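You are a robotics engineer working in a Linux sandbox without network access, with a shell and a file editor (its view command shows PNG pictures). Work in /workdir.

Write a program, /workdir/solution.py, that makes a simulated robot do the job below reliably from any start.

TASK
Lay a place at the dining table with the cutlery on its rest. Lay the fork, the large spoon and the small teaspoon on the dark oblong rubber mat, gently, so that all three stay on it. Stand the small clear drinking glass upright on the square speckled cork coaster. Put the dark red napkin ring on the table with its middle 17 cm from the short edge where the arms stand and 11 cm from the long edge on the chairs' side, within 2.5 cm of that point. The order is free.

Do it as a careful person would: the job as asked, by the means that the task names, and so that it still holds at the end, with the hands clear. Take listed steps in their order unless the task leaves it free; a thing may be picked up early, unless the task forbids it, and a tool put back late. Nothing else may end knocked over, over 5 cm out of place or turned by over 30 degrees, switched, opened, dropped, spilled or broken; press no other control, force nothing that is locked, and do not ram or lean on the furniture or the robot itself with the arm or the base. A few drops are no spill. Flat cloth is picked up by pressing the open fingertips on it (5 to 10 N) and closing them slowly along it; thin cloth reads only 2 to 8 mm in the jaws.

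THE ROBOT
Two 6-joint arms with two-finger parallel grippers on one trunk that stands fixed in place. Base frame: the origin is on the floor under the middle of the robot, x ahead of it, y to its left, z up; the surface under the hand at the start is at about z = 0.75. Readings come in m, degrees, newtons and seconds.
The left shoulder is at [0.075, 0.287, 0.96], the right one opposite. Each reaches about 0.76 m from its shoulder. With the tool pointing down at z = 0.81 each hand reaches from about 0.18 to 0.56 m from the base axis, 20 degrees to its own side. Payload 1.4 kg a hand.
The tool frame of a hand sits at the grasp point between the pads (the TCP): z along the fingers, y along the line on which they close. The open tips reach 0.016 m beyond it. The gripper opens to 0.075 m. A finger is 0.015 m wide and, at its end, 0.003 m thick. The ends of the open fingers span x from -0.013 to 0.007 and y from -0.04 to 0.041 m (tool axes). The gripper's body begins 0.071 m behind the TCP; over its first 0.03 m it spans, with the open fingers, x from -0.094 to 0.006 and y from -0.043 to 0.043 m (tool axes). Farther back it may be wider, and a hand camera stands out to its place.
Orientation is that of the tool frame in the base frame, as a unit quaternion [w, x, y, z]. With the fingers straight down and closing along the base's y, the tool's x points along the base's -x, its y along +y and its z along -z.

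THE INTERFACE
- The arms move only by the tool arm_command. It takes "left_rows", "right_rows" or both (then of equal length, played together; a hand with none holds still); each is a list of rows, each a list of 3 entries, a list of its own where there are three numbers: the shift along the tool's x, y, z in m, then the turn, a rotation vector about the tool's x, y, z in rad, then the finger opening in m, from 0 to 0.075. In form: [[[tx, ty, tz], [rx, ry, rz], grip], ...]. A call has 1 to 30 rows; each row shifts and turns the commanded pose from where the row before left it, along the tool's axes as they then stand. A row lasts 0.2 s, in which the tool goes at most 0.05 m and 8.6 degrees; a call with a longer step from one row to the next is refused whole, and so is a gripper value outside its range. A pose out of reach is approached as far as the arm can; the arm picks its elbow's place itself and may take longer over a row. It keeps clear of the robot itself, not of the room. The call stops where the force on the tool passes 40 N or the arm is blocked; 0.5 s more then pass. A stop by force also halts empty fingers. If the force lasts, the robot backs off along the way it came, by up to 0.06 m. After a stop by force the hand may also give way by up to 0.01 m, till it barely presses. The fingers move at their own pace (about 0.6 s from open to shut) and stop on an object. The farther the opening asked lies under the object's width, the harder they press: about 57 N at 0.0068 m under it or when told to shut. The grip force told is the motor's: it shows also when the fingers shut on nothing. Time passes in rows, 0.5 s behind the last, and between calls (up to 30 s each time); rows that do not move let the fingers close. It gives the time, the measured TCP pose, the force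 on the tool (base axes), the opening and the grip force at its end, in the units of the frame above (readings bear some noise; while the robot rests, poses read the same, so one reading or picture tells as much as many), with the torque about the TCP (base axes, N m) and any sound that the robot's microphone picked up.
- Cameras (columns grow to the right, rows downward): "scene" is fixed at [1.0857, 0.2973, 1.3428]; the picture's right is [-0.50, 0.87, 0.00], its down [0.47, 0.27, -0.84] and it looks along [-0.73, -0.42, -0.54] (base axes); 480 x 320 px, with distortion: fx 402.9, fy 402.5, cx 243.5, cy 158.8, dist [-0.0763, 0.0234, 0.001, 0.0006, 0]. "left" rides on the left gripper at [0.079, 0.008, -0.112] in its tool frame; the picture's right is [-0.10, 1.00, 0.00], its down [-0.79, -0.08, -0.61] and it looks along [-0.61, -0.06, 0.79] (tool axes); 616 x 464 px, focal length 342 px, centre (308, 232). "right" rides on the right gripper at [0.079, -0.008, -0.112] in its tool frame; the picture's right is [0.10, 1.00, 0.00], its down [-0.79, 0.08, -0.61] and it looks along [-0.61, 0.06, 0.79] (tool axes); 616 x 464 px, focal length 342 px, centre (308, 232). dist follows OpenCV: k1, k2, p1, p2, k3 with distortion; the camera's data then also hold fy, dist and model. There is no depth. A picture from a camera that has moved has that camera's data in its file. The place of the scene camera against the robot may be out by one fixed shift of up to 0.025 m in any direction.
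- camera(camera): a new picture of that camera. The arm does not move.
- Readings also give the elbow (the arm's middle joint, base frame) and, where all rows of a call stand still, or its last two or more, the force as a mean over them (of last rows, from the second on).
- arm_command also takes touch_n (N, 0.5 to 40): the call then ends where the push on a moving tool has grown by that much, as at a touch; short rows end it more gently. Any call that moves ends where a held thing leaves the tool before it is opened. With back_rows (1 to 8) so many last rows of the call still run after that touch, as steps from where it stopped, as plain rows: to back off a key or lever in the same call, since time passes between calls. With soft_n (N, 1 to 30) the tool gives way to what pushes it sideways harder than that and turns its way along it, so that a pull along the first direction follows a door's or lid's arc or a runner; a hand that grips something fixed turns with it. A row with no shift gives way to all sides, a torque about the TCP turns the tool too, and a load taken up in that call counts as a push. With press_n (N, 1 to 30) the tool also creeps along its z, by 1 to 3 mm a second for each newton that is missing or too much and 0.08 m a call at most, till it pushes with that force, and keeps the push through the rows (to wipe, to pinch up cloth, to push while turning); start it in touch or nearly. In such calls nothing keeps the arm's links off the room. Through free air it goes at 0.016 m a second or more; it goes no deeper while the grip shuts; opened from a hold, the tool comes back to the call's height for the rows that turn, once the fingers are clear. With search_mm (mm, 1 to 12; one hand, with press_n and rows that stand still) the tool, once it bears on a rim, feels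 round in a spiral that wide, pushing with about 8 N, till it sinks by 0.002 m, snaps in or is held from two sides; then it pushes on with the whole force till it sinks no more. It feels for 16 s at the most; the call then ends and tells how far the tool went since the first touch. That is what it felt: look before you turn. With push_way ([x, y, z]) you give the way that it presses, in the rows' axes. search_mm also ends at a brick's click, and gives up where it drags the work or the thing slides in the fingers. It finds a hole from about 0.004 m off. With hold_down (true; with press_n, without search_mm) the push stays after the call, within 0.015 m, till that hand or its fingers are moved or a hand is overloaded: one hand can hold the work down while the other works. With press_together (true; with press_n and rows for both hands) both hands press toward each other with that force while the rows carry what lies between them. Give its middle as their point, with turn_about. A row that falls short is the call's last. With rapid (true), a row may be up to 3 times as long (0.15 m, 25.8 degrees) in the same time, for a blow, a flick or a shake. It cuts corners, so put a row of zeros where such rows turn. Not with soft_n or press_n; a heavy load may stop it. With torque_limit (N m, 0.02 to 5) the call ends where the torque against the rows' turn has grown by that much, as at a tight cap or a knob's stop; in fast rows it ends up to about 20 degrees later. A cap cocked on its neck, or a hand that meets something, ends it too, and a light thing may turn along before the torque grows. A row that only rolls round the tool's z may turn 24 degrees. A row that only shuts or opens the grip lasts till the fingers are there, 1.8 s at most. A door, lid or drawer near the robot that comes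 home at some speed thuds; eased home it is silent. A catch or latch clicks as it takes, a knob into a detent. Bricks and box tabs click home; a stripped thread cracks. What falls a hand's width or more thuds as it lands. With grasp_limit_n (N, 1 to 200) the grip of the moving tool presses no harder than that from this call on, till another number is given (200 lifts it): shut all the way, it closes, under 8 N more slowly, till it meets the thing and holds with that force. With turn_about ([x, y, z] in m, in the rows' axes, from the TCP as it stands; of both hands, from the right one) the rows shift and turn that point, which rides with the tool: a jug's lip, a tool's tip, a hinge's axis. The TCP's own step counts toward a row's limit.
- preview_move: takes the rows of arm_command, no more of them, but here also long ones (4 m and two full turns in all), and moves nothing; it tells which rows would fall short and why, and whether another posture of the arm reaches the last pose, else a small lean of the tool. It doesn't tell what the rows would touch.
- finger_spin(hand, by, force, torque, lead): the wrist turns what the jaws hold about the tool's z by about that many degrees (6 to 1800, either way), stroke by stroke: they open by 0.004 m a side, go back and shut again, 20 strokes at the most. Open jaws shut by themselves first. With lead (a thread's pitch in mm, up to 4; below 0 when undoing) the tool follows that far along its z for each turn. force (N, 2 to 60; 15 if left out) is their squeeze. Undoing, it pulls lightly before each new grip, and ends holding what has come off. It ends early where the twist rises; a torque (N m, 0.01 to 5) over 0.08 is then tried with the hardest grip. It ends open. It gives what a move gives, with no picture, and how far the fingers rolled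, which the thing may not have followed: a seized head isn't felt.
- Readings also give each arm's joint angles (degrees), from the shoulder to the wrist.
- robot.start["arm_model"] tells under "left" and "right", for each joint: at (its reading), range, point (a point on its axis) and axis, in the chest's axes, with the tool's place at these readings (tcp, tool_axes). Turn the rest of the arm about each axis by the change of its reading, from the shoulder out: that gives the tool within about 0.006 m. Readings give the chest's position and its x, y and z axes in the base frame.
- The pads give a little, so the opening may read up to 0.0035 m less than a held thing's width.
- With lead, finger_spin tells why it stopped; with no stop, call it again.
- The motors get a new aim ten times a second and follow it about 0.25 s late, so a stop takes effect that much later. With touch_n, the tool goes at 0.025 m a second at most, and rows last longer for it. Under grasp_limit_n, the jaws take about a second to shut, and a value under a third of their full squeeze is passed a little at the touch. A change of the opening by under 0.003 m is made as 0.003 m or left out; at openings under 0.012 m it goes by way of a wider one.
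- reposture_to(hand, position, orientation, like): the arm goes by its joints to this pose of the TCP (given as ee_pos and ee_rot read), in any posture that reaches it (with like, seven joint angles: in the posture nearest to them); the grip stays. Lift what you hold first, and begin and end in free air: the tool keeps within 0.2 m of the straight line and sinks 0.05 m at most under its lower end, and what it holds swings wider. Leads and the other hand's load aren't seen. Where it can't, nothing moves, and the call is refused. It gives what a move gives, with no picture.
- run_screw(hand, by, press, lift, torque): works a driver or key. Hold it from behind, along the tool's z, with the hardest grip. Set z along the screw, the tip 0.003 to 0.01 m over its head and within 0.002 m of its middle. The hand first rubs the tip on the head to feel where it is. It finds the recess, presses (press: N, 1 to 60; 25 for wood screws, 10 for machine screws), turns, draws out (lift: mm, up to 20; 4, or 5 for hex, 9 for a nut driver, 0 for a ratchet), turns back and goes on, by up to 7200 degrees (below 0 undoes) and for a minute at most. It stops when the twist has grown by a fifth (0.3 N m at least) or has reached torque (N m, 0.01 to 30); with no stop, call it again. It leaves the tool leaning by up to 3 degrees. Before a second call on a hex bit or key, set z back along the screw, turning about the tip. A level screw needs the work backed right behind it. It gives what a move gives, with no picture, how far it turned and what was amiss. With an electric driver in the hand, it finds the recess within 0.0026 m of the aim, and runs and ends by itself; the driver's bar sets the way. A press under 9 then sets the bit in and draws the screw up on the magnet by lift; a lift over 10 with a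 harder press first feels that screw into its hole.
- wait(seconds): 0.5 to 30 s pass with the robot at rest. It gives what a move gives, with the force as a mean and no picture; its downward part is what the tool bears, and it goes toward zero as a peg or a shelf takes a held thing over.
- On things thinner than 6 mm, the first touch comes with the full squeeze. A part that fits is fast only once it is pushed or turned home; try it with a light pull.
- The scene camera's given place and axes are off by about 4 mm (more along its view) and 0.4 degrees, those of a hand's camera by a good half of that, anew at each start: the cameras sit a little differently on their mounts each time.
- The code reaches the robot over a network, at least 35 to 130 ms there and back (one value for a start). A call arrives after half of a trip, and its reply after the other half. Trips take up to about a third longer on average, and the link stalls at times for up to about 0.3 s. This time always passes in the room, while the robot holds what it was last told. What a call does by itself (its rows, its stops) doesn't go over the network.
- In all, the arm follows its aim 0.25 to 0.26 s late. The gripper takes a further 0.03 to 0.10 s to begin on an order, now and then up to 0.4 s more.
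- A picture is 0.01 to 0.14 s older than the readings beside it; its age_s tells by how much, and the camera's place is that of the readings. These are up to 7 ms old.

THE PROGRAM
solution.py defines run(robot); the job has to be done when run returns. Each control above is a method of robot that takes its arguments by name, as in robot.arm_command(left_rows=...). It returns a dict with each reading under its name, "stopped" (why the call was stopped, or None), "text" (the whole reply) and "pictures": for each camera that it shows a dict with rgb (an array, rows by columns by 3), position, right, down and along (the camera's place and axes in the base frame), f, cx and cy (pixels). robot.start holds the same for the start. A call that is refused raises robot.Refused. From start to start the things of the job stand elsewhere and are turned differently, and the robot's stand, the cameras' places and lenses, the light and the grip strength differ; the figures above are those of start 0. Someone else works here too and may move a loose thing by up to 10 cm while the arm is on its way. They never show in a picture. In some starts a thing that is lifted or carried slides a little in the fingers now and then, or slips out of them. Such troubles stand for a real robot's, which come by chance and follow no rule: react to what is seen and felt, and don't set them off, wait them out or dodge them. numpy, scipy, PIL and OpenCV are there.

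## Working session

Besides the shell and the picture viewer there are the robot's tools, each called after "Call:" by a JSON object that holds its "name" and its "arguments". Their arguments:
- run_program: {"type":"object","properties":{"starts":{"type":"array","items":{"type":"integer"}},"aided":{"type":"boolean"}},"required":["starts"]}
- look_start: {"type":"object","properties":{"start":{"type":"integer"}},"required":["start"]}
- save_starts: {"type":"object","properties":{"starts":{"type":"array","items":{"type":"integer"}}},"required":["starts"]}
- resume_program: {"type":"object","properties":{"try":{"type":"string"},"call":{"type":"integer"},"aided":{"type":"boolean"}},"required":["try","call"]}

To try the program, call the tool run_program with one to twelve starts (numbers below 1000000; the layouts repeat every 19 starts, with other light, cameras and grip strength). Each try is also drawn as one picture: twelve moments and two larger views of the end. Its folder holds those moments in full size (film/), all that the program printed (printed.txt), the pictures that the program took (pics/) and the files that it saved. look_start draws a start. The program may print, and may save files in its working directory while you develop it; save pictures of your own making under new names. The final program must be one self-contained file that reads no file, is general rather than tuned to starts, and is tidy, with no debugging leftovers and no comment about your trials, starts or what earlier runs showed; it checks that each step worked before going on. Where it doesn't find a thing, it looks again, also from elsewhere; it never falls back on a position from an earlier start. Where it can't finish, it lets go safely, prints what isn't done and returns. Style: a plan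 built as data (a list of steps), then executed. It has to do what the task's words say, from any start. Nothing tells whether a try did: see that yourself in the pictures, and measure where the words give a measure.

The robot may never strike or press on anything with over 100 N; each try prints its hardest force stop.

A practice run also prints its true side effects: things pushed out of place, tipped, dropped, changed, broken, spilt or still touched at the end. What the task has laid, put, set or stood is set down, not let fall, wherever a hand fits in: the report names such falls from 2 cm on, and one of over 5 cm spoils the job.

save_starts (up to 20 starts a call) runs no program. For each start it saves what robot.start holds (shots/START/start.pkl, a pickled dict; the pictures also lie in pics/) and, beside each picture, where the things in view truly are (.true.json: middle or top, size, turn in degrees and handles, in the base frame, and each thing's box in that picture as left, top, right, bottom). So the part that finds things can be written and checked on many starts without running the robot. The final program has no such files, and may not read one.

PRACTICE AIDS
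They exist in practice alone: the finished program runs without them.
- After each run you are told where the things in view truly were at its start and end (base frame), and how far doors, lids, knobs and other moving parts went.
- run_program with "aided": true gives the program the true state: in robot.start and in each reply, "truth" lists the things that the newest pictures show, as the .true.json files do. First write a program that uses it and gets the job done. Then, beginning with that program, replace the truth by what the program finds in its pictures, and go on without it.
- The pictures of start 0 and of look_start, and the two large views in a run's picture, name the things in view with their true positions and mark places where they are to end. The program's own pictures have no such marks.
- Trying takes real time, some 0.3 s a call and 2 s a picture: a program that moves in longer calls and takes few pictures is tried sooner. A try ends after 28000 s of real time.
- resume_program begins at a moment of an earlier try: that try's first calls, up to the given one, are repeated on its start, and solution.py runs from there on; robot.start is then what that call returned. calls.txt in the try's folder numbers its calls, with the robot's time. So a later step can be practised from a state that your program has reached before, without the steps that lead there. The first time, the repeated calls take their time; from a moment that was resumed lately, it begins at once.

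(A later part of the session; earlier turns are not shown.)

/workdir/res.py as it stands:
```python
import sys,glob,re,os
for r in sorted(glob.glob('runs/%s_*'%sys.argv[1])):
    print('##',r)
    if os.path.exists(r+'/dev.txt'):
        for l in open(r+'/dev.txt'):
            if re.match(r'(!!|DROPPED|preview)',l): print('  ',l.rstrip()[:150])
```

Call:
{"name": "run_program", "arguments": {"starts": [119,120,121,122,123,124,125,126,127,128]}}

```text
start 119: the program ran to its end; ended at 388 s after 309 calls; force stops 0; side effects: none; picture: runs/026_start119/film.png
truly, at the start (base frame, m): table fork middle [0.4, -0.12, 0.752], turned -180.0 degrees; drip mat middle [0.42, -0.02, 0.756], turned 90.0 degrees; table spoon middle [0.4, -0.18, 0.753], turned -180.0 degrees; teaspoon middle [0.45, 0.08, 0.752], turned -180.0 degrees; napkin ring middle [0.518, 0.181, 0.765], turned 9.0 degrees; left table setting top [0.57, -0.13, 0.75], turned 90.0 degrees; juice glass middle [0.602, 0.115, 0.793], turned -68.0 degrees; coaster middle [0.291, 0.119, 0.753], turned -142.0 degrees; vitamin tablet middle [0.3, 0.28, 0.757], turned 0.0 degrees; vitamin tablet middle [0.32, 0.28, 0.757], turned 0.0 degrees; vitamin dish middle [0.32, 0.28, 0.757], turned 0.0 degrees; vitamin tablet middle [0.34, 0.28, 0.757], turned 0.0 degrees; mon lid middle [0.39, 0.377, 0.772], turned to -0.0 degrees (shut 0.0, open 110.0); tue lid middle [0.42, 0.377, 0.772], turned to -0.0 degrees (shut 0.0, open 110.0); wed lid middle [0.45, 0.377, 0.772], turned to -0.0 degrees (shut 0.0, open 110.0); thu lid middle [0.48, 0.377, 0.772], turned to -0.0 degrees (shut 0.0, open 110.0)
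truly, at the end (base frame, m): table fork middle [0.42, 0.015, 0.764], turned -180.0 degrees; drip mat middle [0.42, -0.02, 0.756], turned 90.0 degrees; table spoon middle [0.412, -0.043, 0.765], turned -180.0 degrees; teaspoon middle [0.441, -0.016, 0.764], turned -180.0 degrees; napkin ring middle [0.409, -0.197, 0.765], turned 16.0 degrees; left table setting top [0.57, -0.13, 0.75], turned 90.0 degrees; juice glass middle [0.294, 0.118, 0.799], turned -78.0 degrees; coaster middle [0.291, 0.119, 0.753], turned -142.0 degrees; vitamin tablet middle [0.3, 0.28, 0.757], turned 0.0 degrees; vitamin tablet middle [0.32, 0.28, 0.757], turned 0.0 degrees; vitamin dish middle [0.32, 0.28, 0.757], turned 0.0 degrees; vitamin tablet middle [0.34, 0.28, 0.757], turned 0.0 degrees; mon lid middle [0.39, 0.377, 0.772], turned to -0.0 degrees (shut 0.0, open 110.0); tue lid middle [0.42, 0.377, 0.772], turned to -0.0 degrees (shut 0.0, open 110.0); wed lid middle [0.45, 0.377, 0.772], turned to -0.0 degrees (shut 0.0, open 110.0); thu lid middle [0.48, 0.377, 0.772], turned to -0.0 degrees (shut 0.0, open 110.0)
truly, parts that move: mon lid turns from 0 (shut) to 110 (open) degrees: -0 at the start, -0 to -0 on the way, -0 at the end; tue lid turns from 0 (shut) to 110 (open) degrees: -0 at the start, -0 to -0 on the way, -0 at the end; wed lid turns from 0 (shut) to 110 (open) degrees: -0 at the start, -0 to -0 on the way, -0 at the end; thu lid turns from 0 (shut) to 110 (open) degrees: -0 at the start, -0 to -0 on the way, -0 at the end; sat lid turns from 0 (shut) to 110 (open) degrees: -0 at the start, -0 to -0 on the way, -0 at the end; fri lid turns from 0 (shut) to 110 (open) degrees: -0 at the start, -0 to -0 on the way, -0 at the end; sun lid turns from 0 (shut) to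 110 (open) degrees: -0 at the start, -0 to -0 on the way, -0 at the end
Trying again: the ring has been moved.

start 120: the program ran to its end; ended at 346 s after 266 calls; force stops 0; side effects: none; picture: runs/026_start120/film.png
truly, at the start (base frame, m): table fork middle [0.4, -0.07, 0.752], turned -180.0 degrees; drip mat middle [0.42, 0.03, 0.756], turned 90.0 degrees; table spoon middle [0.4, -0.13, 0.753], turned -180.0 degrees; teaspoon middle [0.427, 0.251, 0.752], turned 72.0 degrees; napkin ring middle [0.517, 0.224, 0.765], turned 159.0 degrees; left table setting top [0.57, -0.08, 0.75], turned 90.0 degrees; juice glass middle [0.633, 0.198, 0.793], turned -24.0 degrees; coaster middle [0.311, 0.215, 0.753], turned 105.0 degrees; vitamin tablet middle [0.34, 0.33, 0.757], turned 0.0 degrees; vitamin tablet middle [0.32, 0.33, 0.757], turned 0.0 degrees; vitamin dish middle [0.32, 0.33, 0.757], turned 0.0 degrees; vitamin tablet middle [0.3, 0.33, 0.757], turned 0.0 degrees; mon lid middle [0.39, 0.427, 0.772], turned to -0.0 degrees (shut 0.0, open 110.0); tue lid middle [0.42, 0.427, 0.772], turned to -0.0 degrees (shut 0.0, open 110.0); wed lid middle [0.45, 0.427, 0.772], turned to -0.0 degrees (shut 0.0, open 110.0); thu lid middle [0.48, 0.427, 0.772], turned to -0.0 degrees (shut 0.0, open 110.0)
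truly, at the end (base frame, m): table fork middle [0.42, 0.062, 0.764], turned -180.0 degrees; drip mat middle [0.42, 0.03, 0.756], turned 90.0 degrees; table spoon middle [0.415, 0.003, 0.765], turned -180.0 degrees; teaspoon middle [0.426, 0.031, 0.764], turned -1.0 degrees; napkin ring middle [0.424, -0.149, 0.765], turned 142.0 degrees; left table setting top [0.57, -0.08, 0.75], turned 90.0 degrees; juice glass middle [0.309, 0.214, 0.799], turned -76.0 degrees; coaster middle [0.311, 0.215, 0.753], turned 105.0 degrees; vitamin tablet middle [0.3, 0.33, 0.757], turned 0.0 degrees; vitamin tablet middle [0.32, 0.33, 0.757], turned 0.0 degrees; vitamin dish middle [0.32, 0.33, 0.757], turned 0.0 degrees; vitamin tablet middle [0.34, 0.33, 0.757], turned 0.0 degrees; mon lid middle [0.39, 0.427, 0.772], turned to -0.0 degrees (shut 0.0, open 110.0); tue lid middle [0.42, 0.427, 0.772], turned to -0.0 degrees (shut 0.0, open 110.0); wed lid middle [0.45, 0.427, 0.772], turned to -0.0 degrees (shut 0.0, open 110.0); thu lid middle [0.48, 0.427, 0.772], turned to -0.0 degrees (shut 0.0, open 110.0)
truly, parts that move: mon lid turns from 0 (shut) to 110 (open) degrees: -0 at the start, -0 to -0 on the way, -0 at the end; tue lid turns from 0 (shut) to 110 (open) degrees: -0 at the start, -0 to -0 on the way, -0 at the end; wed lid turns from 0 (shut) to 110 (open) degrees: -0 at the start, -0 to -0 on the way, -0 at the end; thu lid turns from 0 (shut) to 110 (open) degrees: -0 at the start, -0 to -0 on the way, -0 at the end; fri lid turns from 0 (shut) to 110 (open) degrees: -0 at the start, -0 to -0 on the way, -0 at the end; sat lid turns from 0 (shut) to 110 (open) degrees: -0 at the start, -0 to -0 on the way, -0 at the end; sun lid turns from 0 (shut) to 110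 (open) degrees: -0 at the start, -0 to -0 on the way, -0 at the end

start 121: the program ran to its end; ended at 344 s after 267 calls; force stops 0; side effects: none; picture: runs/026_start121/film.png
truly, at the start (base frame, m): table fork middle [0.4, -0.17, 0.752], turned -180.0 degrees; drip mat middle [0.42, -0.07, 0.756], turned 90.0 degrees; table spoon middle [0.4, -0.23, 0.753], turned 180.0 degrees; teaspoon middle [0.475, 0.046, 0.752], turned 9.0 degrees; napkin ring middle [0.414, 0.127, 0.765], turned -106.0 degrees; left table setting top [0.57, -0.18, 0.75], turned 90.0 degrees; juice glass middle [0.498, 0.122, 0.793], turned 77.0 degrees; coaster middle [0.326, 0.119, 0.753], turned 5.0 degrees; vitamin tablet middle [0.34, 0.23, 0.757], turned 0.0 degrees; vitamin tablet middle [0.32, 0.23, 0.757], turned 0.0 degrees; vitamin dish middle [0.32, 0.23, 0.757], turned 0.0 degrees; vitamin tablet middle [0.3, 0.23, 0.757], turned 0.0 degrees; mon lid middle [0.39, 0.326, 0.772], turned to -0.0 degrees (shut 0.0, open 110.0); tue lid middle [0.42, 0.326, 0.772], turned to -0.0 degrees (shut 0.0, open 110.0); wed lid middle [0.45, 0.326, 0.772], turned to -0.0 degrees (shut 0.0, open 110.0); thu lid middle [0.48, 0.326, 0.772], turned to -0.0 degrees (shut 0.0, open 110.0)
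truly, at the end (base frame, m): table fork middle [0.419, -0.038, 0.764], turned -180.0 degrees; drip mat middle [0.42, -0.07, 0.756], turned 90.0 degrees; table spoon middle [0.412, -0.096, 0.765], turned -180.0 degrees; teaspoon middle [0.4, -0.067, 0.764], turned 1.0 degrees; napkin ring middle [0.418, -0.246, 0.765], turned -106.0 degrees; left table setting top [0.57, -0.18, 0.75], turned 90.0 degrees; juice glass middle [0.33, 0.117, 0.799], turned 77.0 degrees; coaster middle [0.326, 0.119, 0.753], turned 5.0 degrees; vitamin tablet middle [0.3, 0.23, 0.757], turned 0.0 degrees; vitamin tablet middle [0.32, 0.23, 0.757], turned 0.0 degrees; vitamin dish middle [0.32, 0.23, 0.757], turned 0.0 degrees; mon lid middle [0.39, 0.326, 0.772], turned to -0.0 degrees (shut 0.0, open 110.0); vitamin tablet middle [0.34, 0.23, 0.757], turned 0.0 degrees; tue lid middle [0.42, 0.326, 0.772], turned to -0.0 degrees (shut 0.0, open 110.0); wed lid middle [0.45, 0.326, 0.772], turned to -0.0 degrees (shut 0.0, open 110.0); thu lid middle [0.48, 0.326, 0.772], turned to -0.0 degrees (shut 0.0, open 110.0)
truly, parts that move: mon lid turns from 0 (shut) to 110 (open) degrees: -0 at the start, -0 to -0 on the way, -0 at the end; tue lid turns from 0 (shut) to 110 (open) degrees: -0 at the start, -0 to -0 on the way, -0 at the end; wed lid turns from 0 (shut) to 110 (open) degrees: -0 at the start, -0 to -0 on the way, -0 at the end; thu lid turns from 0 (shut) to 110 (open) degrees: -0 at the start, -0 to -0 on the way, -0 at the end; fri lid turns from 0 (shut) to 110 (open) degrees: -0 at the start, -0 to -0 on the way, -0 at the end; sat lid turns from 0 (shut) to 110 (open) degrees: -0 at the start, -0 to -0 on the way, -0 at the end; sun lid turns from 0 (shut) to 110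 (open) degrees: -0 at the start, -0 to -0 on the way, -0 at the end

start 122: the program ran to its end; ended at 405 s after 338 calls; force stops 0; side effects: none; picture: runs/026_start122/film.png
truly, at the start (base frame, m): table fork middle [0.35, -0.12, 0.752], turned -180.0 degrees; drip mat middle [0.37, -0.02, 0.756], turned 90.0 degrees; table spoon middle [0.35, -0.18, 0.753], turned 180.0 degrees; teaspoon middle [0.4, 0.08, 0.752], turned 180.0 degrees; napkin ring middle [0.45, 0.177, 0.765], turned -136.0 degrees; left table setting top [0.52, -0.13, 0.75], turned 90.0 degrees; juice glass middle [0.541, 0.15, 0.793], turned 40.0 degrees; coaster middle [0.242, 0.132, 0.753], turned 170.0 degrees; vitamin tablet middle [0.29, 0.28, 0.757], turned 0.0 degrees; vitamin dish middle [0.27, 0.28, 0.757], turned 0.0 degrees; mon lid middle [0.34, 0.376, 0.772], turned to -0.0 degrees (shut 0.0, open 110.0); tue lid middle [0.37, 0.376, 0.772], turned to -0.0 degrees (shut 0.0, open 110.0); wed lid middle [0.4, 0.376, 0.772], turned to -0.0 degrees (shut 0.0, open 110.0); salt shaker middle [0.55, 0.25, 0.792], turned 0.0 degrees; thu lid middle [0.43, 0.376, 0.772], turned to -0.0 degrees (shut 0.0, open 110.0); fri lid middle [0.46, 0.376, 0.772], turned to -0.0 degrees (shut 0.0, open 110.0)
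truly, at the end (base frame, m): table fork middle [0.371, 0.013, 0.764], turned 179.0 degrees; drip mat middle [0.37, -0.018, 0.756], turned 90.0 degrees; table spoon middle [0.357, -0.042, 0.765], turned -180.0 degrees; teaspoon middle [0.397, -0.016, 0.764], turned 179.0 degrees; napkin ring middle [0.373, -0.204, 0.765], turned -167.0 degrees; left table setting top [0.52, -0.13, 0.75], turned 90.0 degrees; juice glass middle [0.252, 0.127, 0.799], turned 130.0 degrees; coaster middle [0.242, 0.132, 0.753], turned 170.0 degrees; vitamin tablet middle [0.27, 0.28, 0.757], turned 0.0 degrees; vitamin tablet middle [0.29, 0.28, 0.757], turned 0.0 degrees; vitamin tablet middle [0.25, 0.28, 0.757], turned 0.0 degrees; vitamin dish middle [0.27, 0.28, 0.757], turned 0.0 degrees; mon lid middle [0.34, 0.376, 0.772], turned to -0.0 degrees (shut 0.0, open 110.0); tue lid middle [0.37, 0.376, 0.772], turned to -0.0 degrees (shut 0.0, open 110.0); wed lid middle [0.4, 0.376, 0.772], turned to -0.0 degrees (shut 0.0, open 110.0); thu lid middle [0.43, 0.376, 0.772], turned to -0.0 degrees (shut 0.0, open 110.0)
truly, parts that move: mon lid turns from 0 (shut) to 110 (open) degrees: -0 at the start, -0 to -0 on the way, -0 at the end; tue lid turns from 0 (shut) to 110 (open) degrees: -0 at the start, -0 to -0 on the way, -0 at the end; wed lid turns from 0 (shut) to 110 (open) degrees: -0 at the start, -0 to -0 on the way, -0 at the end; thu lid turns from 0 (shut) to 110 (open) degrees: -0 at the start, -0 to -0 on the way, -0 at the end; fri lid turns from 0 (shut) to 110 (open) degrees: -0 at the start, -0 to -0 on the way, -0 at the end; sat lid turns from 0 (shut) to 110 (open) degrees: -0 at the start, -0 to -0 on the way, -0 at the end; sun lid turns from 0 (shut)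 to 110 (open) degrees: -0 at the start, -0 to -0 on the way, -0 at the end
Trying again: the fork slipped out of the fingers.
Looking round again: the fork is not to be seen where it was.
Looking round again: the glass is not to be seen where it was.

start 123: the program ran to its end; ended at 328 s after 257 calls; force stops 0; side effects: none; picture: runs/026_start123/film.png
truly, at the start (base frame, m): table fork middle [0.4, -0.07, 0.752], turned -180.0 degrees; drip mat middle [0.42, 0.03, 0.756], turned 90.0 degrees; table spoon middle [0.4, -0.13, 0.753], turned -180.0 degrees; teaspoon middle [0.402, 0.128, 0.752], turned -178.0 degrees; napkin ring middle [0.474, 0.266, 0.765], turned -174.0 degrees; left table setting top [0.57, -0.08, 0.75], turned 90.0 degrees; juice glass middle [0.625, 0.162, 0.793], turned 65.0 degrees; coaster middle [0.287, 0.22, 0.753], turned -109.0 degrees; vitamin tablet middle [0.34, 0.33, 0.757], turned 0.0 degrees; vitamin tablet middle [0.32, 0.33, 0.757], turned 0.0 degrees; vitamin dish middle [0.32, 0.33, 0.757], turned 0.0 degrees; vitamin tablet middle [0.3, 0.33, 0.757], turned 0.0 degrees; mon lid middle [0.39, 0.427, 0.772], turned to -0.0 degrees (shut 0.0, open 110.0); tue lid middle [0.42, 0.427, 0.772], turned to -0.0 degrees (shut 0.0, open 110.0); wed lid middle [0.45, 0.427, 0.772], turned to -0.0 degrees (shut 0.0, open 110.0); thu lid middle [0.48, 0.427, 0.772], turned to -0.0 degrees (shut 0.0, open 110.0)
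truly, at the end (base frame, m): table fork middle [0.428, 0.061, 0.764], turned 179.0 degrees; drip mat middle [0.42, 0.03, 0.756], turned 90.0 degrees; table spoon middle [0.412, 0.003, 0.765], turned -180.0 degrees; teaspoon middle [0.446, 0.033, 0.764], turned 180.0 degrees; napkin ring middle [0.423, -0.15, 0.765], turned -173.0 degrees; left table setting top [0.57, -0.08, 0.75], turned 90.0 degrees; juice glass middle [0.285, 0.221, 0.799], turned 25.0 degrees; coaster middle [0.287, 0.22, 0.753], turned -109.0 degrees; vitamin tablet middle [0.3, 0.33, 0.757], turned 0.0 degrees; vitamin tablet middle [0.32, 0.33, 0.757], turned 0.0 degrees; vitamin dish middle [0.32, 0.33, 0.757], turned 0.0 degrees; vitamin tablet middle [0.34, 0.33, 0.757], turned 0.0 degrees; mon lid middle [0.39, 0.427, 0.772], turned to -0.0 degrees (shut 0.0, open 110.0); tue lid middle [0.42, 0.427, 0.772], turned to -0.0 degrees (shut 0.0, open 110.0); wed lid middle [0.45, 0.427, 0.772], turned to -0.0 degrees (shut 0.0, open 110.0); thu lid middle [0.48, 0.427, 0.772], turned to -0.0 degrees (shut 0.0, open 110.0)
truly, parts that move: mon lid turns from 0 (shut) to 110 (open) degrees: -0 at the start, -0 to -0 on the way, -0 at the end; tue lid turns from 0 (shut) to 110 (open) degrees: -0 at the start, -0 to -0 on the way, -0 at the end; wed lid turns from 0 (shut) to 110 (open) degrees: -0 at the start, -0 to -0 on the way, -0 at the end; thu lid turns from 0 (shut) to 110 (open) degrees: -0 at the start, -0 to -0 on the way, -0 at the end; fri lid turns from 0 (shut) to 110 (open) degrees: -0 at the start, -0 to -0 on the way, -0 at the end; sat lid turns from 0 (shut) to 110 (open) degrees: -0 at the start, -0 to -0 on the way, -0 at the end; sun lid turns from 0 (shut) to 110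 (open) degrees: -0 at the start, -0 to -0 on the way, -0 at the end

start 124: the program ran to its end; ended at 338 s after 259 calls; force stops 0; side effects: none; picture: runs/026_start124/film.png
truly, at the start (base frame, m): table fork middle [0.4, -0.07, 0.752], turned -180.0 degrees; drip mat middle [0.42, 0.03, 0.756], turned 90.0 degrees; table spoon middle [0.4, -0.13, 0.753], turned -180.0 degrees; teaspoon middle [0.529, 0.226, 0.752], turned -175.0 degrees; napkin ring middle [0.414, 0.192, 0.765], turned 8.0 degrees; left table setting top [0.57, -0.08, 0.75], turned 90.0 degrees; juice glass middle [0.607, 0.102, 0.793], turned -21.0 degrees; coaster middle [0.293, 0.191, 0.753], turned -45.0 degrees; vitamin tablet middle [0.34, 0.33, 0.757], turned 0.0 degrees; vitamin tablet middle [0.32, 0.33, 0.757], turned 0.0 degrees; vitamin dish middle [0.32, 0.33, 0.757], turned 0.0 degrees; vitamin tablet middle [0.3, 0.33, 0.757], turned 0.0 degrees; mon lid middle [0.39, 0.427, 0.772], turned to -0.0 degrees (shut 0.0, open 110.0); tue lid middle [0.42, 0.427, 0.772], turned to -0.0 degrees (shut 0.0, open 110.0); wed lid middle [0.45, 0.427, 0.772], turned to -0.0 degrees (shut 0.0, open 110.0); thu lid middle [0.48, 0.427, 0.772], turned to -0.0 degrees (shut 0.0, open 110.0)
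truly, at the end (base frame, m): table fork middle [0.429, 0.061, 0.764], turned 179.0 degrees; drip mat middle [0.42, 0.03, 0.756], turned 90.0 degrees; table spoon middle [0.415, 0.004, 0.765], turned -179.0 degrees; teaspoon middle [0.452, 0.033, 0.764], turned -180.0 degrees; napkin ring middle [0.425, -0.142, 0.765], turned 9.0 degrees; left table setting top [0.57, -0.08, 0.75], turned 90.0 degrees; juice glass middle [0.3, 0.189, 0.799], turned -29.0 degrees; coaster middle [0.293, 0.191, 0.753], turned -45.0 degrees; vitamin tablet middle [0.3, 0.33, 0.757], turned 0.0 degrees; vitamin tablet middle [0.32, 0.33, 0.757], turned 0.0 degrees; vitamin dish middle [0.32, 0.33, 0.757], turned 0.0 degrees; vitamin tablet middle [0.34, 0.33, 0.757], turned 0.0 degrees; mon lid middle [0.39, 0.427, 0.772], turned to -0.0 degrees (shut 0.0, open 110.0); tue lid middle [0.42, 0.427, 0.772], turned to -0.0 degrees (shut 0.0, open 110.0); wed lid middle [0.45, 0.427, 0.772], turned to -0.0 degrees (shut 0.0, open 110.0); thu lid middle [0.48, 0.427, 0.772], turned to -0.0 degrees (shut 0.0, open 110.0)
truly, parts that move: mon lid turns from 0 (shut) to 110 (open) degrees: -0 at the start, -0 to -0 on the way, -0 at the end; tue lid turns from 0 (shut) to 110 (open) degrees: -0 at the start, -0 to -0 on the way, -0 at the end; wed lid turns from 0 (shut) to 110 (open) degrees: -0 at the start, -0 to -0 on the way, -0 at the end; thu lid turns from 0 (shut) to 110 (open) degrees: -0 at the start, -0 to -0 on the way, -0 at the end; fri lid turns from 0 (shut) to 110 (open) degrees: -0 at the start, -0 to -0 on the way, -0 at the end; sat lid turns from 0 (shut) to 110 (open) degrees: -0 at the start, -0 to -0 on the way, -0 at the end; sun lid turns from 0 (shut) to 110 (open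) degrees: -0 at the start, -0 to -0 on the way, -0 at the end

start 125: the program ran to its end; ended at 324 s after 260 calls; force stops 0; side effects: none; picture: runs/026_start125/film.png
truly, at the start (base frame, m): table fork middle [0.4, -0.12, 0.752], turned -180.0 degrees; drip mat middle [0.42, -0.02, 0.756], turned 90.0 degrees; table spoon middle [0.4, -0.18, 0.753], turned 180.0 degrees; teaspoon middle [0.37, 0.072, 0.752], turned 4.0 degrees; napkin ring middle [0.526, 0.164, 0.765], turned -145.0 degrees; left table setting top [0.57, -0.13, 0.75], turned 90.0 degrees; juice glass middle [0.607, -0.011, 0.793], turned -50.0 degrees; coaster middle [0.411, 0.167, 0.753], turned 162.0 degrees; vitamin tablet middle [0.32, 0.28, 0.757], turned 0.0 degrees; vitamin tablet middle [0.34, 0.28, 0.757], turned 0.0 degrees; vitamin tablet middle [0.3, 0.28, 0.757], turned 0.0 degrees; vitamin dish middle [0.32, 0.28, 0.757], turned 0.0 degrees; mon lid middle [0.39, 0.376, 0.772], turned to -0.0 degrees (shut 0.0, open 110.0); tue lid middle [0.42, 0.376, 0.772], turned to -0.0 degrees (shut 0.0, open 110.0); salt shaker middle [0.6, 0.25, 0.792], turned 0.0 degrees; wed lid middle [0.45, 0.376, 0.772], turned to -0.0 degrees (shut 0.0, open 110.0)
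truly, at the end (base frame, m): table fork middle [0.419, 0.013, 0.764], turned -180.0 degrees; drip mat middle [0.42, -0.02, 0.756], turned 90.0 degrees; table spoon middle [0.413, -0.046, 0.765], turned -180.0 degrees; teaspoon middle [0.422, -0.015, 0.764], turned 0.0 degrees; napkin ring middle [0.421, -0.196, 0.765], turned -101.0 degrees; left table setting top [0.57, -0.13, 0.75], turned 90.0 degrees; juice glass middle [0.411, 0.17, 0.799], turned -1.0 degrees; coaster middle [0.411, 0.167, 0.753], turned 162.0 degrees; vitamin tablet middle [0.3, 0.28, 0.757], turned 0.0 degrees; vitamin tablet middle [0.32, 0.28, 0.757], turned 0.0 degrees; vitamin dish middle [0.32, 0.28, 0.757], turned 0.0 degrees; vitamin tablet middle [0.34, 0.28, 0.757], turned 0.0 degrees; mon lid middle [0.39, 0.376, 0.772], turned to -0.0 degrees (shut 0.0, open 110.0); tue lid middle [0.42, 0.376, 0.772], turned to -0.0 degrees (shut 0.0, open 110.0); wed lid middle [0.45, 0.376, 0.772], turned to -0.0 degrees (shut 0.0, open 110.0); thu lid middle [0.48, 0.376, 0.772], turned to -0.0 degrees (shut 0.0, open 110.0)
truly, parts that move: mon lid turns from 0 (shut) to 110 (open) degrees: -0 at the start, -0 to -0 on the way, -0 at the end; tue lid turns from 0 (shut) to 110 (open) degrees: -0 at the start, -0 to -0 on the way, -0 at the end; wed lid turns from 0 (shut) to 110 (open) degrees: -0 at the start, -0 to -0 on the way, -0 at the end; thu lid turns from 0 (shut) to 110 (open) degrees: -0 at the start, -0 to -0 on the way, -0 at the end; sat lid turns from 0 (shut) to 110 (open) degrees: -0 at the start, -0 to -0 on the way, -0 at the end; fri lid turns from 0 (shut) to 110 (open) degrees: -0 at the start, -0 to -0 on the way, -0 at the end; sun lid turns from 0 (shut) to 110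 (open) degrees: -0 at the start, -0 to -0 on the way, -0 at the end

start 126: the program ran to its end; ended at 352 s after 267 calls; force stops 0; side effects: none; picture: runs/026_start126/film.png
truly, at the start (base frame, m): table fork middle [0.35, -0.12, 0.752], turned -180.0 degrees; drip mat middle [0.37, -0.02, 0.756], turned 90.0 degrees; table spoon middle [0.35, -0.18, 0.753], turned -180.0 degrees; teaspoon middle [0.426, 0.078, 0.752], turned 2.0 degrees; napkin ring middle [0.47, 0.137, 0.765], turned 21.0 degrees; left table setting top [0.52, -0.13, 0.75], turned 90.0 degrees; juice glass middle [0.55, 0.116, 0.793], turned 83.0 degrees; coaster middle [0.248, 0.142, 0.753], turned 71.0 degrees; vitamin tablet middle [0.27, 0.28, 0.757], turned 0.0 degrees; vitamin tablet middle [0.25, 0.28, 0.757], turned 0.0 degrees; vitamin tablet middle [0.29, 0.28, 0.757], turned 0.0 degrees; vitamin dish middle [0.27, 0.28, 0.757], turned 0.0 degrees; mon lid middle [0.34, 0.377, 0.772], turned to -0.0 degrees (shut 0.0, open 110.0); tue lid middle [0.37, 0.377, 0.772], turned to -0.0 degrees (shut 0.0, open 110.0); salt shaker middle [0.55, 0.25, 0.792], turned 0.0 degrees; wed lid middle [0.4, 0.377, 0.772], turned to -0.0 degrees (shut 0.0, open 110.0)
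truly, at the end (base frame, m): table fork middle [0.367, 0.011, 0.764], turned -180.0 degrees; drip mat middle [0.37, -0.02, 0.756], turned 90.0 degrees; table spoon middle [0.362, -0.049, 0.765], turned 180.0 degrees; teaspoon middle [0.348, -0.018, 0.764], turned 0.0 degrees; napkin ring middle [0.374, -0.191, 0.765], turned 61.0 degrees; left table setting top [0.52, -0.13, 0.75], turned 90.0 degrees; juice glass middle [0.246, 0.141, 0.799], turned 12.0 degrees; coaster middle [0.248, 0.142, 0.753], turned 71.0 degrees; vitamin tablet middle [0.25, 0.28, 0.757], turned 0.0 degrees; vitamin tablet middle [0.27, 0.28, 0.757], turned 0.0 degrees; vitamin tablet middle [0.29, 0.28, 0.757], turned 0.0 degrees; vitamin dish middle [0.27, 0.28, 0.757], turned 0.0 degrees; mon lid middle [0.34, 0.377, 0.772], turned to -0.0 degrees (shut 0.0, open 110.0); tue lid middle [0.37, 0.377, 0.772], turned to -0.0 degrees (shut 0.0, open 110.0); wed lid middle [0.4, 0.377, 0.772], turned to -0.0 degrees (shut 0.0, open 110.0); thu lid middle [0.43, 0.377, 0.772], turned to -0.0 degrees (shut 0.0, open 110.0)
truly, parts that move: mon lid turns from 0 (shut) to 110 (open) degrees: -0 at the start, -0 to -0 on the way, -0 at the end; tue lid turns from 0 (shut) to 110 (open) degrees: -0 at the start, -0 to -0 on the way, -0 at the end; wed lid turns from 0 (shut) to 110 (open) degrees: -0 at the start, -0 to -0 on the way, -0 at the end; thu lid turns from 0 (shut) to 110 (open) degrees: -0 at the start, -0 to -0 on the way, -0 at the end; fri lid turns from 0 (shut) to 110 (open) degrees: -0 at the start, -0 to -0 on the way, -0 at the end; sat lid turns from 0 (shut) to 110 (open) degrees: -0 at the start, -0 to -0 on the way, -0 at the end; sun lid turns from 0 (shut) to 110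 (open) degrees: -0 at the start, -0 to -0 on the way, -0 at the end

start 127: the program ran to its end; ended at 337 s after 269 calls; force stops 0; side effects: none; picture: runs/026_start127/film.png
truly, at the start (base frame, m): table fork middle [0.4, -0.07, 0.752], turned -180.0 degrees; drip mat middle [0.42, 0.03, 0.756], turned 90.0 degrees; table spoon middle [0.4, -0.13, 0.753], turned 180.0 degrees; teaspoon middle [0.489, 0.135, 0.752], turned 9.0 degrees; napkin ring middle [0.476, 0.223, 0.765], turned 168.0 degrees; left table setting top [0.57, -0.08, 0.75], turned 90.0 degrees; juice glass middle [0.701, 0.141, 0.793], turned -76.0 degrees; coaster middle [0.329, 0.221, 0.753], turned -72.0 degrees; vitamin tablet middle [0.3, 0.33, 0.757], turned 0.0 degrees; vitamin tablet middle [0.32, 0.33, 0.757], turned 0.0 degrees; vitamin dish middle [0.32, 0.33, 0.757], turned 0.0 degrees; vitamin tablet middle [0.34, 0.33, 0.757], turned 0.0 degrees; mon lid middle [0.39, 0.426, 0.772], turned to -0.0 degrees (shut 0.0, open 110.0); tue lid middle [0.42, 0.426, 0.772], turned to -0.0 degrees (shut 0.0, open 110.0); wed lid middle [0.45, 0.426, 0.772], turned to -0.0 degrees (shut 0.0, open 110.0); salt shaker middle [0.6, 0.3, 0.792], turned 0.0 degrees
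truly, at the end (base frame, m): table fork middle [0.421, 0.066, 0.764], turned 180.0 degrees; drip mat middle [0.42, 0.03, 0.756], turned 90.0 degrees; table spoon middle [0.414, 0.003, 0.765], turned -180.0 degrees; teaspoon middle [0.404, 0.036, 0.764], turned 0.0 degrees; napkin ring middle [0.424, -0.144, 0.765], turned 167.0 degrees; left table setting top [0.57, -0.08, 0.75], turned 90.0 degrees; juice glass middle [0.336, 0.225, 0.799], turned -133.0 degrees; coaster middle [0.329, 0.221, 0.753], turned -72.0 degrees; vitamin tablet middle [0.3, 0.33, 0.757], turned 0.0 degrees; vitamin tablet middle [0.32, 0.33, 0.757], turned 0.0 degrees; vitamin dish middle [0.32, 0.33, 0.757], turned 0.0 degrees; vitamin tablet middle [0.34, 0.33, 0.757], turned 0.0 degrees; mon lid middle [0.39, 0.426, 0.772], turned to -0.0 degrees (shut 0.0, open 110.0); tue lid middle [0.42, 0.426, 0.772], turned to -0.0 degrees (shut 0.0, open 110.0); wed lid middle [0.45, 0.426, 0.772], turned to -0.0 degrees (shut 0.0, open 110.0); thu lid middle [0.48, 0.426, 0.772], turned to -0.0 degrees (shut 0.0, open 110.0)
truly, parts that move: mon lid turns from 0 (shut) to 110 (open) degrees: -0 at the start, -0 to -0 on the way, -0 at the end; tue lid turns from 0 (shut) to 110 (open) degrees: -0 at the start, -0 to -0 on the way, -0 at the end; wed lid turns from 0 (shut) to 110 (open) degrees: -0 at the start, -0 to -0 on the way, -0 at the end; thu lid turns from 0 (shut) to 110 (open) degrees: -0 at the start, -0 to -0 on the way, -0 at the end; fri lid turns from 0 (shut) to 110 (open) degrees: -0 at the start, -0 to -0 on the way, -0 at the end; sat lid turns from 0 (shut) to 110 (open) degrees: -0 at the start, -0 to -0 on the way, -0 at the end; sun lid turns from 0 (shut) to 110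 (open) degrees: -0 at the start, -0 to -0 on the way, -0 at the end
Trying again: the fork has been moved.

start 128: the program ran to its end; ended at 322 s after 263 calls; force stops 0; side effects: none; picture: runs/026_start128/film.png
truly, at the start (base frame, m): table fork middle [0.35, -0.07, 0.752], turned -180.0 degrees; drip mat middle [0.37, 0.03, 0.756], turned 90.0 degrees; table spoon middle [0.35, -0.13, 0.753], turned 180.0 degrees; teaspoon middle [0.487, 0.174, 0.752], turned 44.0 degrees; napkin ring middle [0.4, 0.332, 0.765], turned -55.0 degrees; left table setting top [0.52, -0.08, 0.75], turned 90.0 degrees; juice glass middle [0.601, 0.151, 0.793], turned 100.0 degrees; coaster middle [0.298, 0.225, 0.753], turned 15.0 degrees; vitamin tablet middle [0.29, 0.33, 0.757], turned 0.0 degrees; vitamin tablet middle [0.27, 0.33, 0.757], turned 0.0 degrees; vitamin dish middle [0.27, 0.33, 0.757], turned 0.0 degrees; mon lid middle [0.34, 0.426, 0.772], turned to -0.0 degrees (shut 0.0, open 110.0); tue lid middle [0.37, 0.426, 0.772], turned to -0.0 degrees (shut 0.0, open 110.0); wed lid middle [0.4, 0.426, 0.772], turned to -0.0 degrees (shut 0.0, open 110.0); thu lid middle [0.43, 0.426, 0.772], turned to -0.0 degrees (shut 0.0, open 110.0); salt shaker middle [0.55, 0.3, 0.792], turned 0.0 degrees
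truly, at the end (base frame, m): table fork middle [0.374, 0.064, 0.764], turned 180.0 degrees; drip mat middle [0.37, 0.03, 0.756], turned 90.0 degrees; table spoon middle [0.364, 0.004, 0.765], turned -180.0 degrees; teaspoon middle [0.386, 0.037, 0.764], turned 0.0 degrees; napkin ring middle [0.37, -0.144, 0.765], turned 160.0 degrees; left table setting top [0.52, -0.08, 0.75], turned 90.0 degrees; juice glass middle [0.299, 0.229, 0.799], turned 170.0 degrees; coaster middle [0.298, 0.225, 0.753], turned 15.0 degrees; vitamin tablet middle [0.27, 0.33, 0.757], turned 0.0 degrees; vitamin tablet middle [0.25, 0.33, 0.757], turned 0.0 degrees; vitamin tablet middle [0.29, 0.33, 0.757], turned 0.0 degrees; vitamin dish middle [0.27, 0.33, 0.757], turned 0.0 degrees; mon lid middle [0.34, 0.426, 0.772], turned to -0.0 degrees (shut 0.0, open 110.0); tue lid middle [0.37, 0.426, 0.772], turned to -0.0 degrees (shut 0.0, open 110.0); wed lid middle [0.4, 0.426, 0.772], turned to -0.0 degrees (shut 0.0, open 110.0); thu lid middle [0.43, 0.426, 0.772], turned to -0.0 degrees (shut 0.0, open 110.0)
truly, parts that move: mon lid turns from 0 (shut) to 110 (open) degrees: -0 at the start, -0 to -0 on the way, -0 at the end; tue lid turns from 0 (shut) to 110 (open) degrees: -0 at the start, -0 to -0 on the way, -0 at the end; wed lid turns from 0 (shut) to 110 (open) degrees: -0 at the start, -0 to -0 on the way, -0 at the end; thu lid turns from 0 (shut) to 110 (open) degrees: -0 at the start, -0 to -0 on the way, -0 at the end; fri lid turns from 0 (shut) to 110 (open) degrees: -0 at the start, -0 to -0 on the way, -0 at the end; sun lid turns from 0 (shut) to 110 (open) degrees: -0 at the start, -0 to -0 on the way, -0 at the end; sat lid turns from 0 (shut) to 110 (open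) degrees: -0 at the start, -0 to -0 on the way, -0 at the end
```

```bash
cd /workdir && python3 res.py 026; cut -c1-190 runs/026_start122/dev.txt | sed -n 14,140p; grep -h lags runs/026_*/dev.txt | awk 'NF>3' | cut -c1-140 | head -60
```

```text
## runs/026_start119
   !! 146 the ring has been moved
## runs/026_start120
## runs/026_start121
## runs/026_start122
   !! 69 the fork slipped out of the fingers
   !!! 75 the fork is not to be seen where it was
   !!! 282 the glass is not to be seen where it was
## runs/026_start123
## runs/026_start124
## runs/026_start125
## runs/026_start126
## runs/026_start127
   !! 65 the fork has been moved
## runs/026_start128
travel right 52 top 0.980
  locate fork 1 ['1.00+0.00'] [0.1 1.7]
near d[0.5, -0.5, 1.1] r[-0.0, -0.2, -0.0] F[0, -1, 1] w34.2
  locate fork 1 ['0.99+0.00'] [-0.1 -0.2]
near d[-0.5, -0.4, 1.0] r[-0.0, -0.0, -0.0] F[0, 0, 2] w34.2
lags -5:3.9
down d[-1.3, -1.1, -1.1] r[-0.0, 0.1, -0.0] F[-1, 0, 4] w34.2
shut d[-0.8, -1.4, -1.2] r[-0.4, 0.2, 0.1] F[-2, -2, 5] w11.4
travel right 30 top 0.799
STOPPED 67  -0.011] | right_ft_force: [-0.1, 0.1, -1.3] | right_wrist_torque: [0.01, 0.0, 0.01] | right_grip_width: 0.0 | right_finger_force: 39.8 | right_joint angles: [36.1, 47.7, 0.0, 80.
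!! 69 the fork slipped out of the fingers
  locate fork 1 ['0.10+0.00', '0.00-0.15', '0.00-0.15'] [ 0.1 -3.1]
  locate fork 1 ['0.52-0.15', '0.51-0.15', '0.45-0.15'] [ -7.  -26.1]
!!! 75 the fork is not to be seen where it was
travel right 66 top 0.980
travel left 15 top 0.989
  locate mat 13 ['0.85+0.15'] [0.3 0.2]
  locate table 13 ['0.75+0.15'] [-4.4 -0.9]
  locate coaster 13 ['0.92+0.15'] [-1.3  0.2]
  locate pill box 13 ['0.98+0.15'] [-1.2  1.7]
  locate spoon 13 ['0.84+0.15'] [ 0.  -1.1]
  locate teaspoon 13 ['0.88+0.15'] [ 1.8 -2.1]
  locate ring 13 ['0.76+0.15'] [ 1.7 -1.3]
  locate glass 13 ['0.90+0.15'] [ 1.  -2.4]
  locate fork 13 ['0.92+0.00', '0.38+0.00', '0.31+0.00'] [ -2.5 -32.1]
survey [7, 6] {'table': [202, -309], 'mat': [371, -18], 'coaster': [242, 133], 'pill box': [426, 381], 'spoon': [355, -178], 'teaspoon': [400, 83], 'ring': [449, 180], 'glass': [540, 154], '
choose fork ['0.1', '0.0']
== fork right  yaw 2 tilt 0
travel right 64 top 0.989
  locate fork 1 ['0.97+0.00'] [-0.7  1.5]
near d[-0.9, -0.2, 1.1] r[0.0, -0.2, 0.1] F[-1, -1, 2] w33.9
  locate fork 1 ['0.97+0.00'] [ 0.4 -0.3]
near d[0.5, 1.3, -0.6] r[0.1, -0.2, -0.1] F[1, 1, 0] w33.9
lags -5:4.9
down d[-1.2, -0.8, -0.1] r[0.0, 0.1, -0.1] F[-2, -2, 4] w33.9
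shut d[-0.8, 0.9, -0.0] r[0.3, 0.1, -0.2] F[-3, -1, 3] w11.4
travel right 19 top 0.801
  locate mat 1 ['0.95+0.15'] [2.6 4.2]
lags 17:-0.3 13:-0.8 8:-0.1 4:-1.4 -1:1.7 -5:6.0
down d[-1.1, 0.3, 0.7] r[-0.1, 0.0, 0.1] F[2, 0, 4] w11.4
  locate mat 1 ['0.87+0.15'] [ 0.4 -1. ]
  locate fork 1 ['0.99+0.00'] [ 1.1 -0.2]
choose spoon ['17.7', '0.0']
== spoon right  yaw 1 tilt 0
travel right 44 top 0.850
  locate spoon 1 ['0.99+0.00'] [-0.4 -0.1]
near d[-0.4, -0.6, -1.0] r[0.1, -0.3, 0.1] F[1, 1, -2] w34.2
  locate spoon 1 ['0.99+0.00'] [0.1 0.5]
near d[-0.5, 0.2, -0.6] r[0.0, 0.3, -0.0] F[-2, 1, 2] w34.2
lags -5:4.8
down d[-1.1, -0.5, -0.2] r[-0.2, 0.0, -0.0] F[-1, 0, 7] w34.2
shut d[-1.3, -1.2, -0.5] r[-0.3, 0.1, 0.1] F[-3, -1, 6] w11.4
travel right 31 top 0.800
  locate mat 1 ['0.98+0.15'] [-6.9  1.2]
lags 16:-3.4 12:-0.7 7:-0.2 3:0.4 -2:2.9 -6:6.9
down d[1.1, 1.4, 0.4] r[0.4, -0.4, -0.1] F[-2, 0, 6] w11.4
  locate mat 1 ['0.97+0.15'] [ 5.2 -0.8]
  locate spoon 1 ['0.99+0.00'] [-5.4  0.3]
choose teaspoon ['0.2', '0.5']
== teaspoon left  yaw 1 tilt 8
travel right 64 top 0.980
travel left 58 top 0.979
  locate teaspoon 1 ['1.00+0.00'] [-3.3 -1.5]
near d[0.6, -0.6, -0.5] r[0.0, 0.0, -0.1] F[-4, 2, 0] w32.1
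  locate teaspoon 1 ['0.98+0.00'] [-0.8  0.9]
near d[1.1, -0.8, 0.4] r[-0.1, -0.3, -0.2] F[-1, 0, 4] w32.1
lags -5:0.9 -10:4.9
down d[0.3, -1.7, -4.6] r[-0.2, -0.4, -0.2] F[-4, 2, 4] w32.1
shut d[1.4, -3.0, -4.2] r[-0.4, -0.5, -0.2] F[-3, 2, 4] w9.6
travel left 23 top 0.797
  locate mat 1 ['0.90+0.15'] [-4.4 -2.3]
lags 17:0.0 13:1.0 8:2.2 4:0.7 -1:1.6 -5:5.7
down d[-0.5, -2.0, 0.3] r[-0.3, -0.2, -0.2] F[1, -1, 4] w9.6
  locate mat 1 ['0.93+0.15'] [ 1.7 -0.8]
  locate teaspoon 1 ['0.95+0.00'] [0.7 0.3]
choose ring ['3.0', '4.6']
== ring left  yaw -60 tilt 35
travel left 55 top 0.848
  locate ring 1 ['1.00+0.15'] [-4.7  2.7]
near d[0.2, 1.1, -0.5] r[0.1, 0.1, 0.1] F[4, -1, -2] w66.6
  locate ring 1 ['0.98+0.15'] [-0.5 -0.5]
near d[0.7, -0.7, -0.1] r[-0.1, -0.2, 0.1] F[0, 0, -2] w66.6
  locate ring 1 ['0.85+0.15'] [-0.8 -0.1]
near d[-0.4, -0.2, -1.3] r[-0.0, -0.3, 0.1] F[4, 0, -1] w66.6
down d[-0.4, -0.2, -1.3] r[-0.0, -0.3, 0.1] F[4, 0, -1] w66.6
shut d[-1.2, 0.3, -2.0] r[-0.1, -0.1, 0.2] F[1, 0, 0] w45.9
travel left 86 top 0.818
lags 29:0.7 25:0.8 20:1.8 16:2.5 11:5.7 7:1.1 2:3.5 -2:5.8
down d[-0.5, -5.1, 3.5] r[-0.9, -0.5, -0.3] F[-1, 1, 2] w45.9
  locate ring 1 ['1.00+0.15'] [ 2.5 -5.3]
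choose glass ['2.7', '4.5']
== glass left  yaw -130 tilt 0
travel left 78 top 0.888
  locate glass 1 ['0.75+0.15', '0.77-0.15', '0.26-0.15'] [1.3 2.2]
near d[-0.3, 0.7, -0.5] r[0.0, 0.3, 0.0] F[-4, 1, -2] w74.7
  locate glass 1 ['0.60+0.15', '0.57-0.15', '0.50-0.15'] [-2.8 -2.4]
near d[-0.7, -1.2, -0.0] r[0.1, -0.2, 0.1] F[-2, 2, 0] w74.7
  locate glass 1 ['0.54+0.15', '0.54-0.15', '0.44-0.15'] [-0.9 -2.2]
near d[0.7, -1.1, 0.5] r[-0.1, -0.3, 0.0] F[4, -1, -2] w74.7
down d[0.7, -1.1, 0.5] r[-0.1, -0.3, 0.0] F[4, -1, -2] w74.7
shut d[1.9, -1.3, 1.0] r[-0.2, -0.5, 0.2] F[-1, 0, -1] w57.3
travel left 76 top 0.855
  locate coaster 1 ['0.89+0.15'] [-3.8 -0.8]
lags 33:-0.5 29:-0.3 24:-0.4 20:-0.8 15:0.9 11:-0.3 6:0.1 2:0.6 -3:3.9
down d[1.5, -3.2, 1.1] r[-0.6, -0.2, -0.2] F[0, 0, 5] w56.7
  locate coaster 1 ['0.91+0.15'] [-0.1 -0.8]
  locate glass 1 ['0.44+0.15', '0.42-0.15', '0.32-0.15'] [0.4 0.3]
  locate glass 1 ['0.00+0.15'] [0. 0.]
!!! 282 the glass is not to be seen where it was
travel left 16 top 0.993
  locate mat 13 ['0.87+0.15'] [0.5 1.1]
  locate table 13 ['0.78+0.15'] [2.9 3.3]
  locate coaster 13 ['0.83+0.15'] [4.6 3.1]
  locate pill box 13 ['0.83+0.15'] [3.  3.8]
  locate fork 13 ['0.87+0.15'] [5.2 3.6]
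  locate spoon 13 ['0.86+0.15'] [4.1 3.9]
  locate teaspoon 13 ['0.93+0.15'] [3.8 3.9]
  locate ring 13 ['0.95+0.15'] [4.7 6.9]
  locate glass 13 ['0.65+0.15', '0.65+0.00', '0.44+0.00'] [4.6 0.8]
  loose glass [('0.65+0.15', [253.0, 129.0, 756.0], [-0.0, -0.0]), ('0.72+0.05', [255.0, 128.0, 757.0], [-2.0, -2.0])]
survey [7, 6] {'table': [205, -307], 'mat': [373, -14], 'coaster': [244, 135], 'pill box': [428, 384], 'fork': [373, 17], 'spoon': [361, -38], 'teaspoon': [400, -11], 'ring': [378, -200], 'g
travel right 16 top 0.994
lags 18:1.9 14:0.5 9:-1.4 5:-1.2 0:1.6 -4:5.3
lags 18:-0.0 13:0.6 9:0.8 4:1.2 -0:1.6 -5:5.9
lags 18:3.4 14:-0.5 9:2.1 5:3.4 0:1.1 -4:5.6
lags 34:0.6 30:1.0 25:0.5 21:0.8 16:1.0 12:0.8 7:0.1 3:0.9 -2:1.3 -6:5.5
lags 27:1.0 23:1.6 18:-0.3 14:0.7 9:-1.4 5:1.6 0:4.0
lags 25:-0.3 21:-0.2 16:0.7 12:0.6 7:0.6 3:0.1 -2:1.0 -6:5.3
lags 13:0.8 8:0.3 4:0.6 -1:-0.2 -5:3.6
lags 16:0.1 12:0.7 7:-1.7 3:-0.1 -2:1.2 -6:5.5
lags 19:1.8 14:-1.2 10:1.7 5:0.6 1:2.2 -4:5.8
lags 27:2.8 22:3.1 18:3.1 13:2.0 9:1.6 4:1.1 -0:6.0
lags 36:0.3 32:0.8 27:0.5 23:0.2 18:1.1 14:0.8 9:0.7 5:0.3 0:0.4 -4:3.2
lags 17:0.8 13:0.7 8:-1.1 4:1.9 -1:1.9 -5:6.1
lags 17:0.4 13:0.4 8:0.6 4:-0.5 -1:1.6 -5:5.6
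lags 17:1.1 12:-0.9 8:-0.4 3:-0.2 -1:3.4
lags 24:-2.4 20:-0.1 15:-1.2 11:0.1 6:-0.7 2:0.1 -3:-0.0 -7:3.7
lags 35:1.2 31:1.8 26:1.8 22:1.9 17:0.3 13:1.6 8:2.5 4:2.1 -1:2.5 -5:6.5
lags 17:-0.3 13:-0.8 8:-0.1 4:-1.4 -1:1.7 -5:6.0
lags 16:-3.4 12:-0.7 7:-0.2 3:0.4 -2:2.9 -6:6.9
lags 17:0.0 13:1.0 8:2.2 4:0.7 -1:1.6 -5:5.7
lags 29:0.7 25:0.8 20:1.8 16:2.5 11:5.7 7:1.1 2:3.5 -2:5.8
lags 33:-0.5 29:-0.3 24:-0.4 20:-0.8 15:0.9 11:-0.3 6:0.1 2:0.6 -3:3.9
lags 13:0.8 8:-0.3 4:-0.5 -1:0.7 -5:3.8
lags 17:0.1 13:0.1 8:-2.8 4:-2.5 -1:1.5 -5:6.2
lags 17:-0.2 13:-0.5 8:1.4 4:0.0 -1:1.8 -5:6.0
lags 26:3.2 22:3.2 17:2.0 13:0.9 8:3.8 4:5.9
lags 36:-0.2 31:0.3 27:-1.0 22:-0.5 18:0.2 13:-0.6 9:-0.5 4:-0.8 -0:0.5 -5:4.1
lags 13:0.3 9:-1.7 4:0.3 -0:-0.6 -5:3.2
lags 17:0.9 13:-0.0 8:1.0 4:-0.4 -1:2.0 -5:5.4
lags 17:-0.2 13:-0.1 8:0.0 4:-0.2 -1:2.9 -5:7.1
lags 27:0.3 22:2.8 18:0.4 13:1.5 9:0.4 4:0.8 -0:2.6 -5:6.6
lags 36:1.1 31:-0.1 27:0.6 22:0.9 18:0.5 13:1.3 9:0.5 4:1.0 -0:2.9 -5:6.8
lags 18:-1.6 13:1.4 9:-2.5 4:0.2 -0:1.2 -5:5.3
lags 17:0.1 13:-1.4 8:-0.6 4:0.3 -1:1.2 -5:5.4
lags 12:-1.6 7:-0.2 3:0.1 -2:0.5 -6:4.5
lags 41:5.1 37:4.0 32:4.3 28:4.9 23:5.2 19:5.9 14:2.6 10:7.0 5:6.3
lags 29:2.9 25:-1.1 20:3.0 16:0.7 11:3.8 7:2.7 2:5.0
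lags 17:1.2 12:0.7 8:0.4 3:0.8 -1:1.0 -6:5.5
lags 17:0.7 13:0.4 8:-0.9 4:0.1 -1:0.7 -5:4.8
lags 17:-0.4 13:-0.5 8:-0.6 4:0.2 -1:1.4 -5:5.6
lags 24:-0.0 20:-0.5 15:-0.2 11:0.6 6:1.2 2:5.3
lags 35:-0.3 30:0.3 26:-0.3 21:-0.7 17:0.7 12:3.4 8:7.8
lags 13:0.7 9:-1.2 4:0.5 -0:-0.4 -5:3.4
lags 18:1.6 13:-0.0 9:1.2 4:0.6 -0:2.5 -5:5.5
lags 13:0.4 8:0.3 4:0.8 -1:3.5
lags 28:1.0 24:2.0 19:1.1 15:1.7 10:0.2 6:3.2 1:3.9
lags 34:0.0 30:-1.0 25:-0.5 21:-1.3 16:-1.4 12:-0.5 7:-0.8 3:-0.9 -2:1.9 -6:6.2
lags 14:-0.1 9:-0.1 5:0.2 0:0.9 -4:2.5 -9:6.2
lags 17:-0.2 13:1.1 8:-0.9 4:-0.3 -1:1.4 -5:5.4
lags 13:0.5 8:0.6 4:1.0 -1:3.3
lags 28:-0.7 24:2.1 19:1.9 15:-0.6 10:2.1 6:-0.4 1:3.7
lags 36:0.8 31:-0.2 27:0.2 22:-0.3 18:-0.2 13:-0.2 9:-1.1 4:-0.1 -0:0.9 -5:4.8
```

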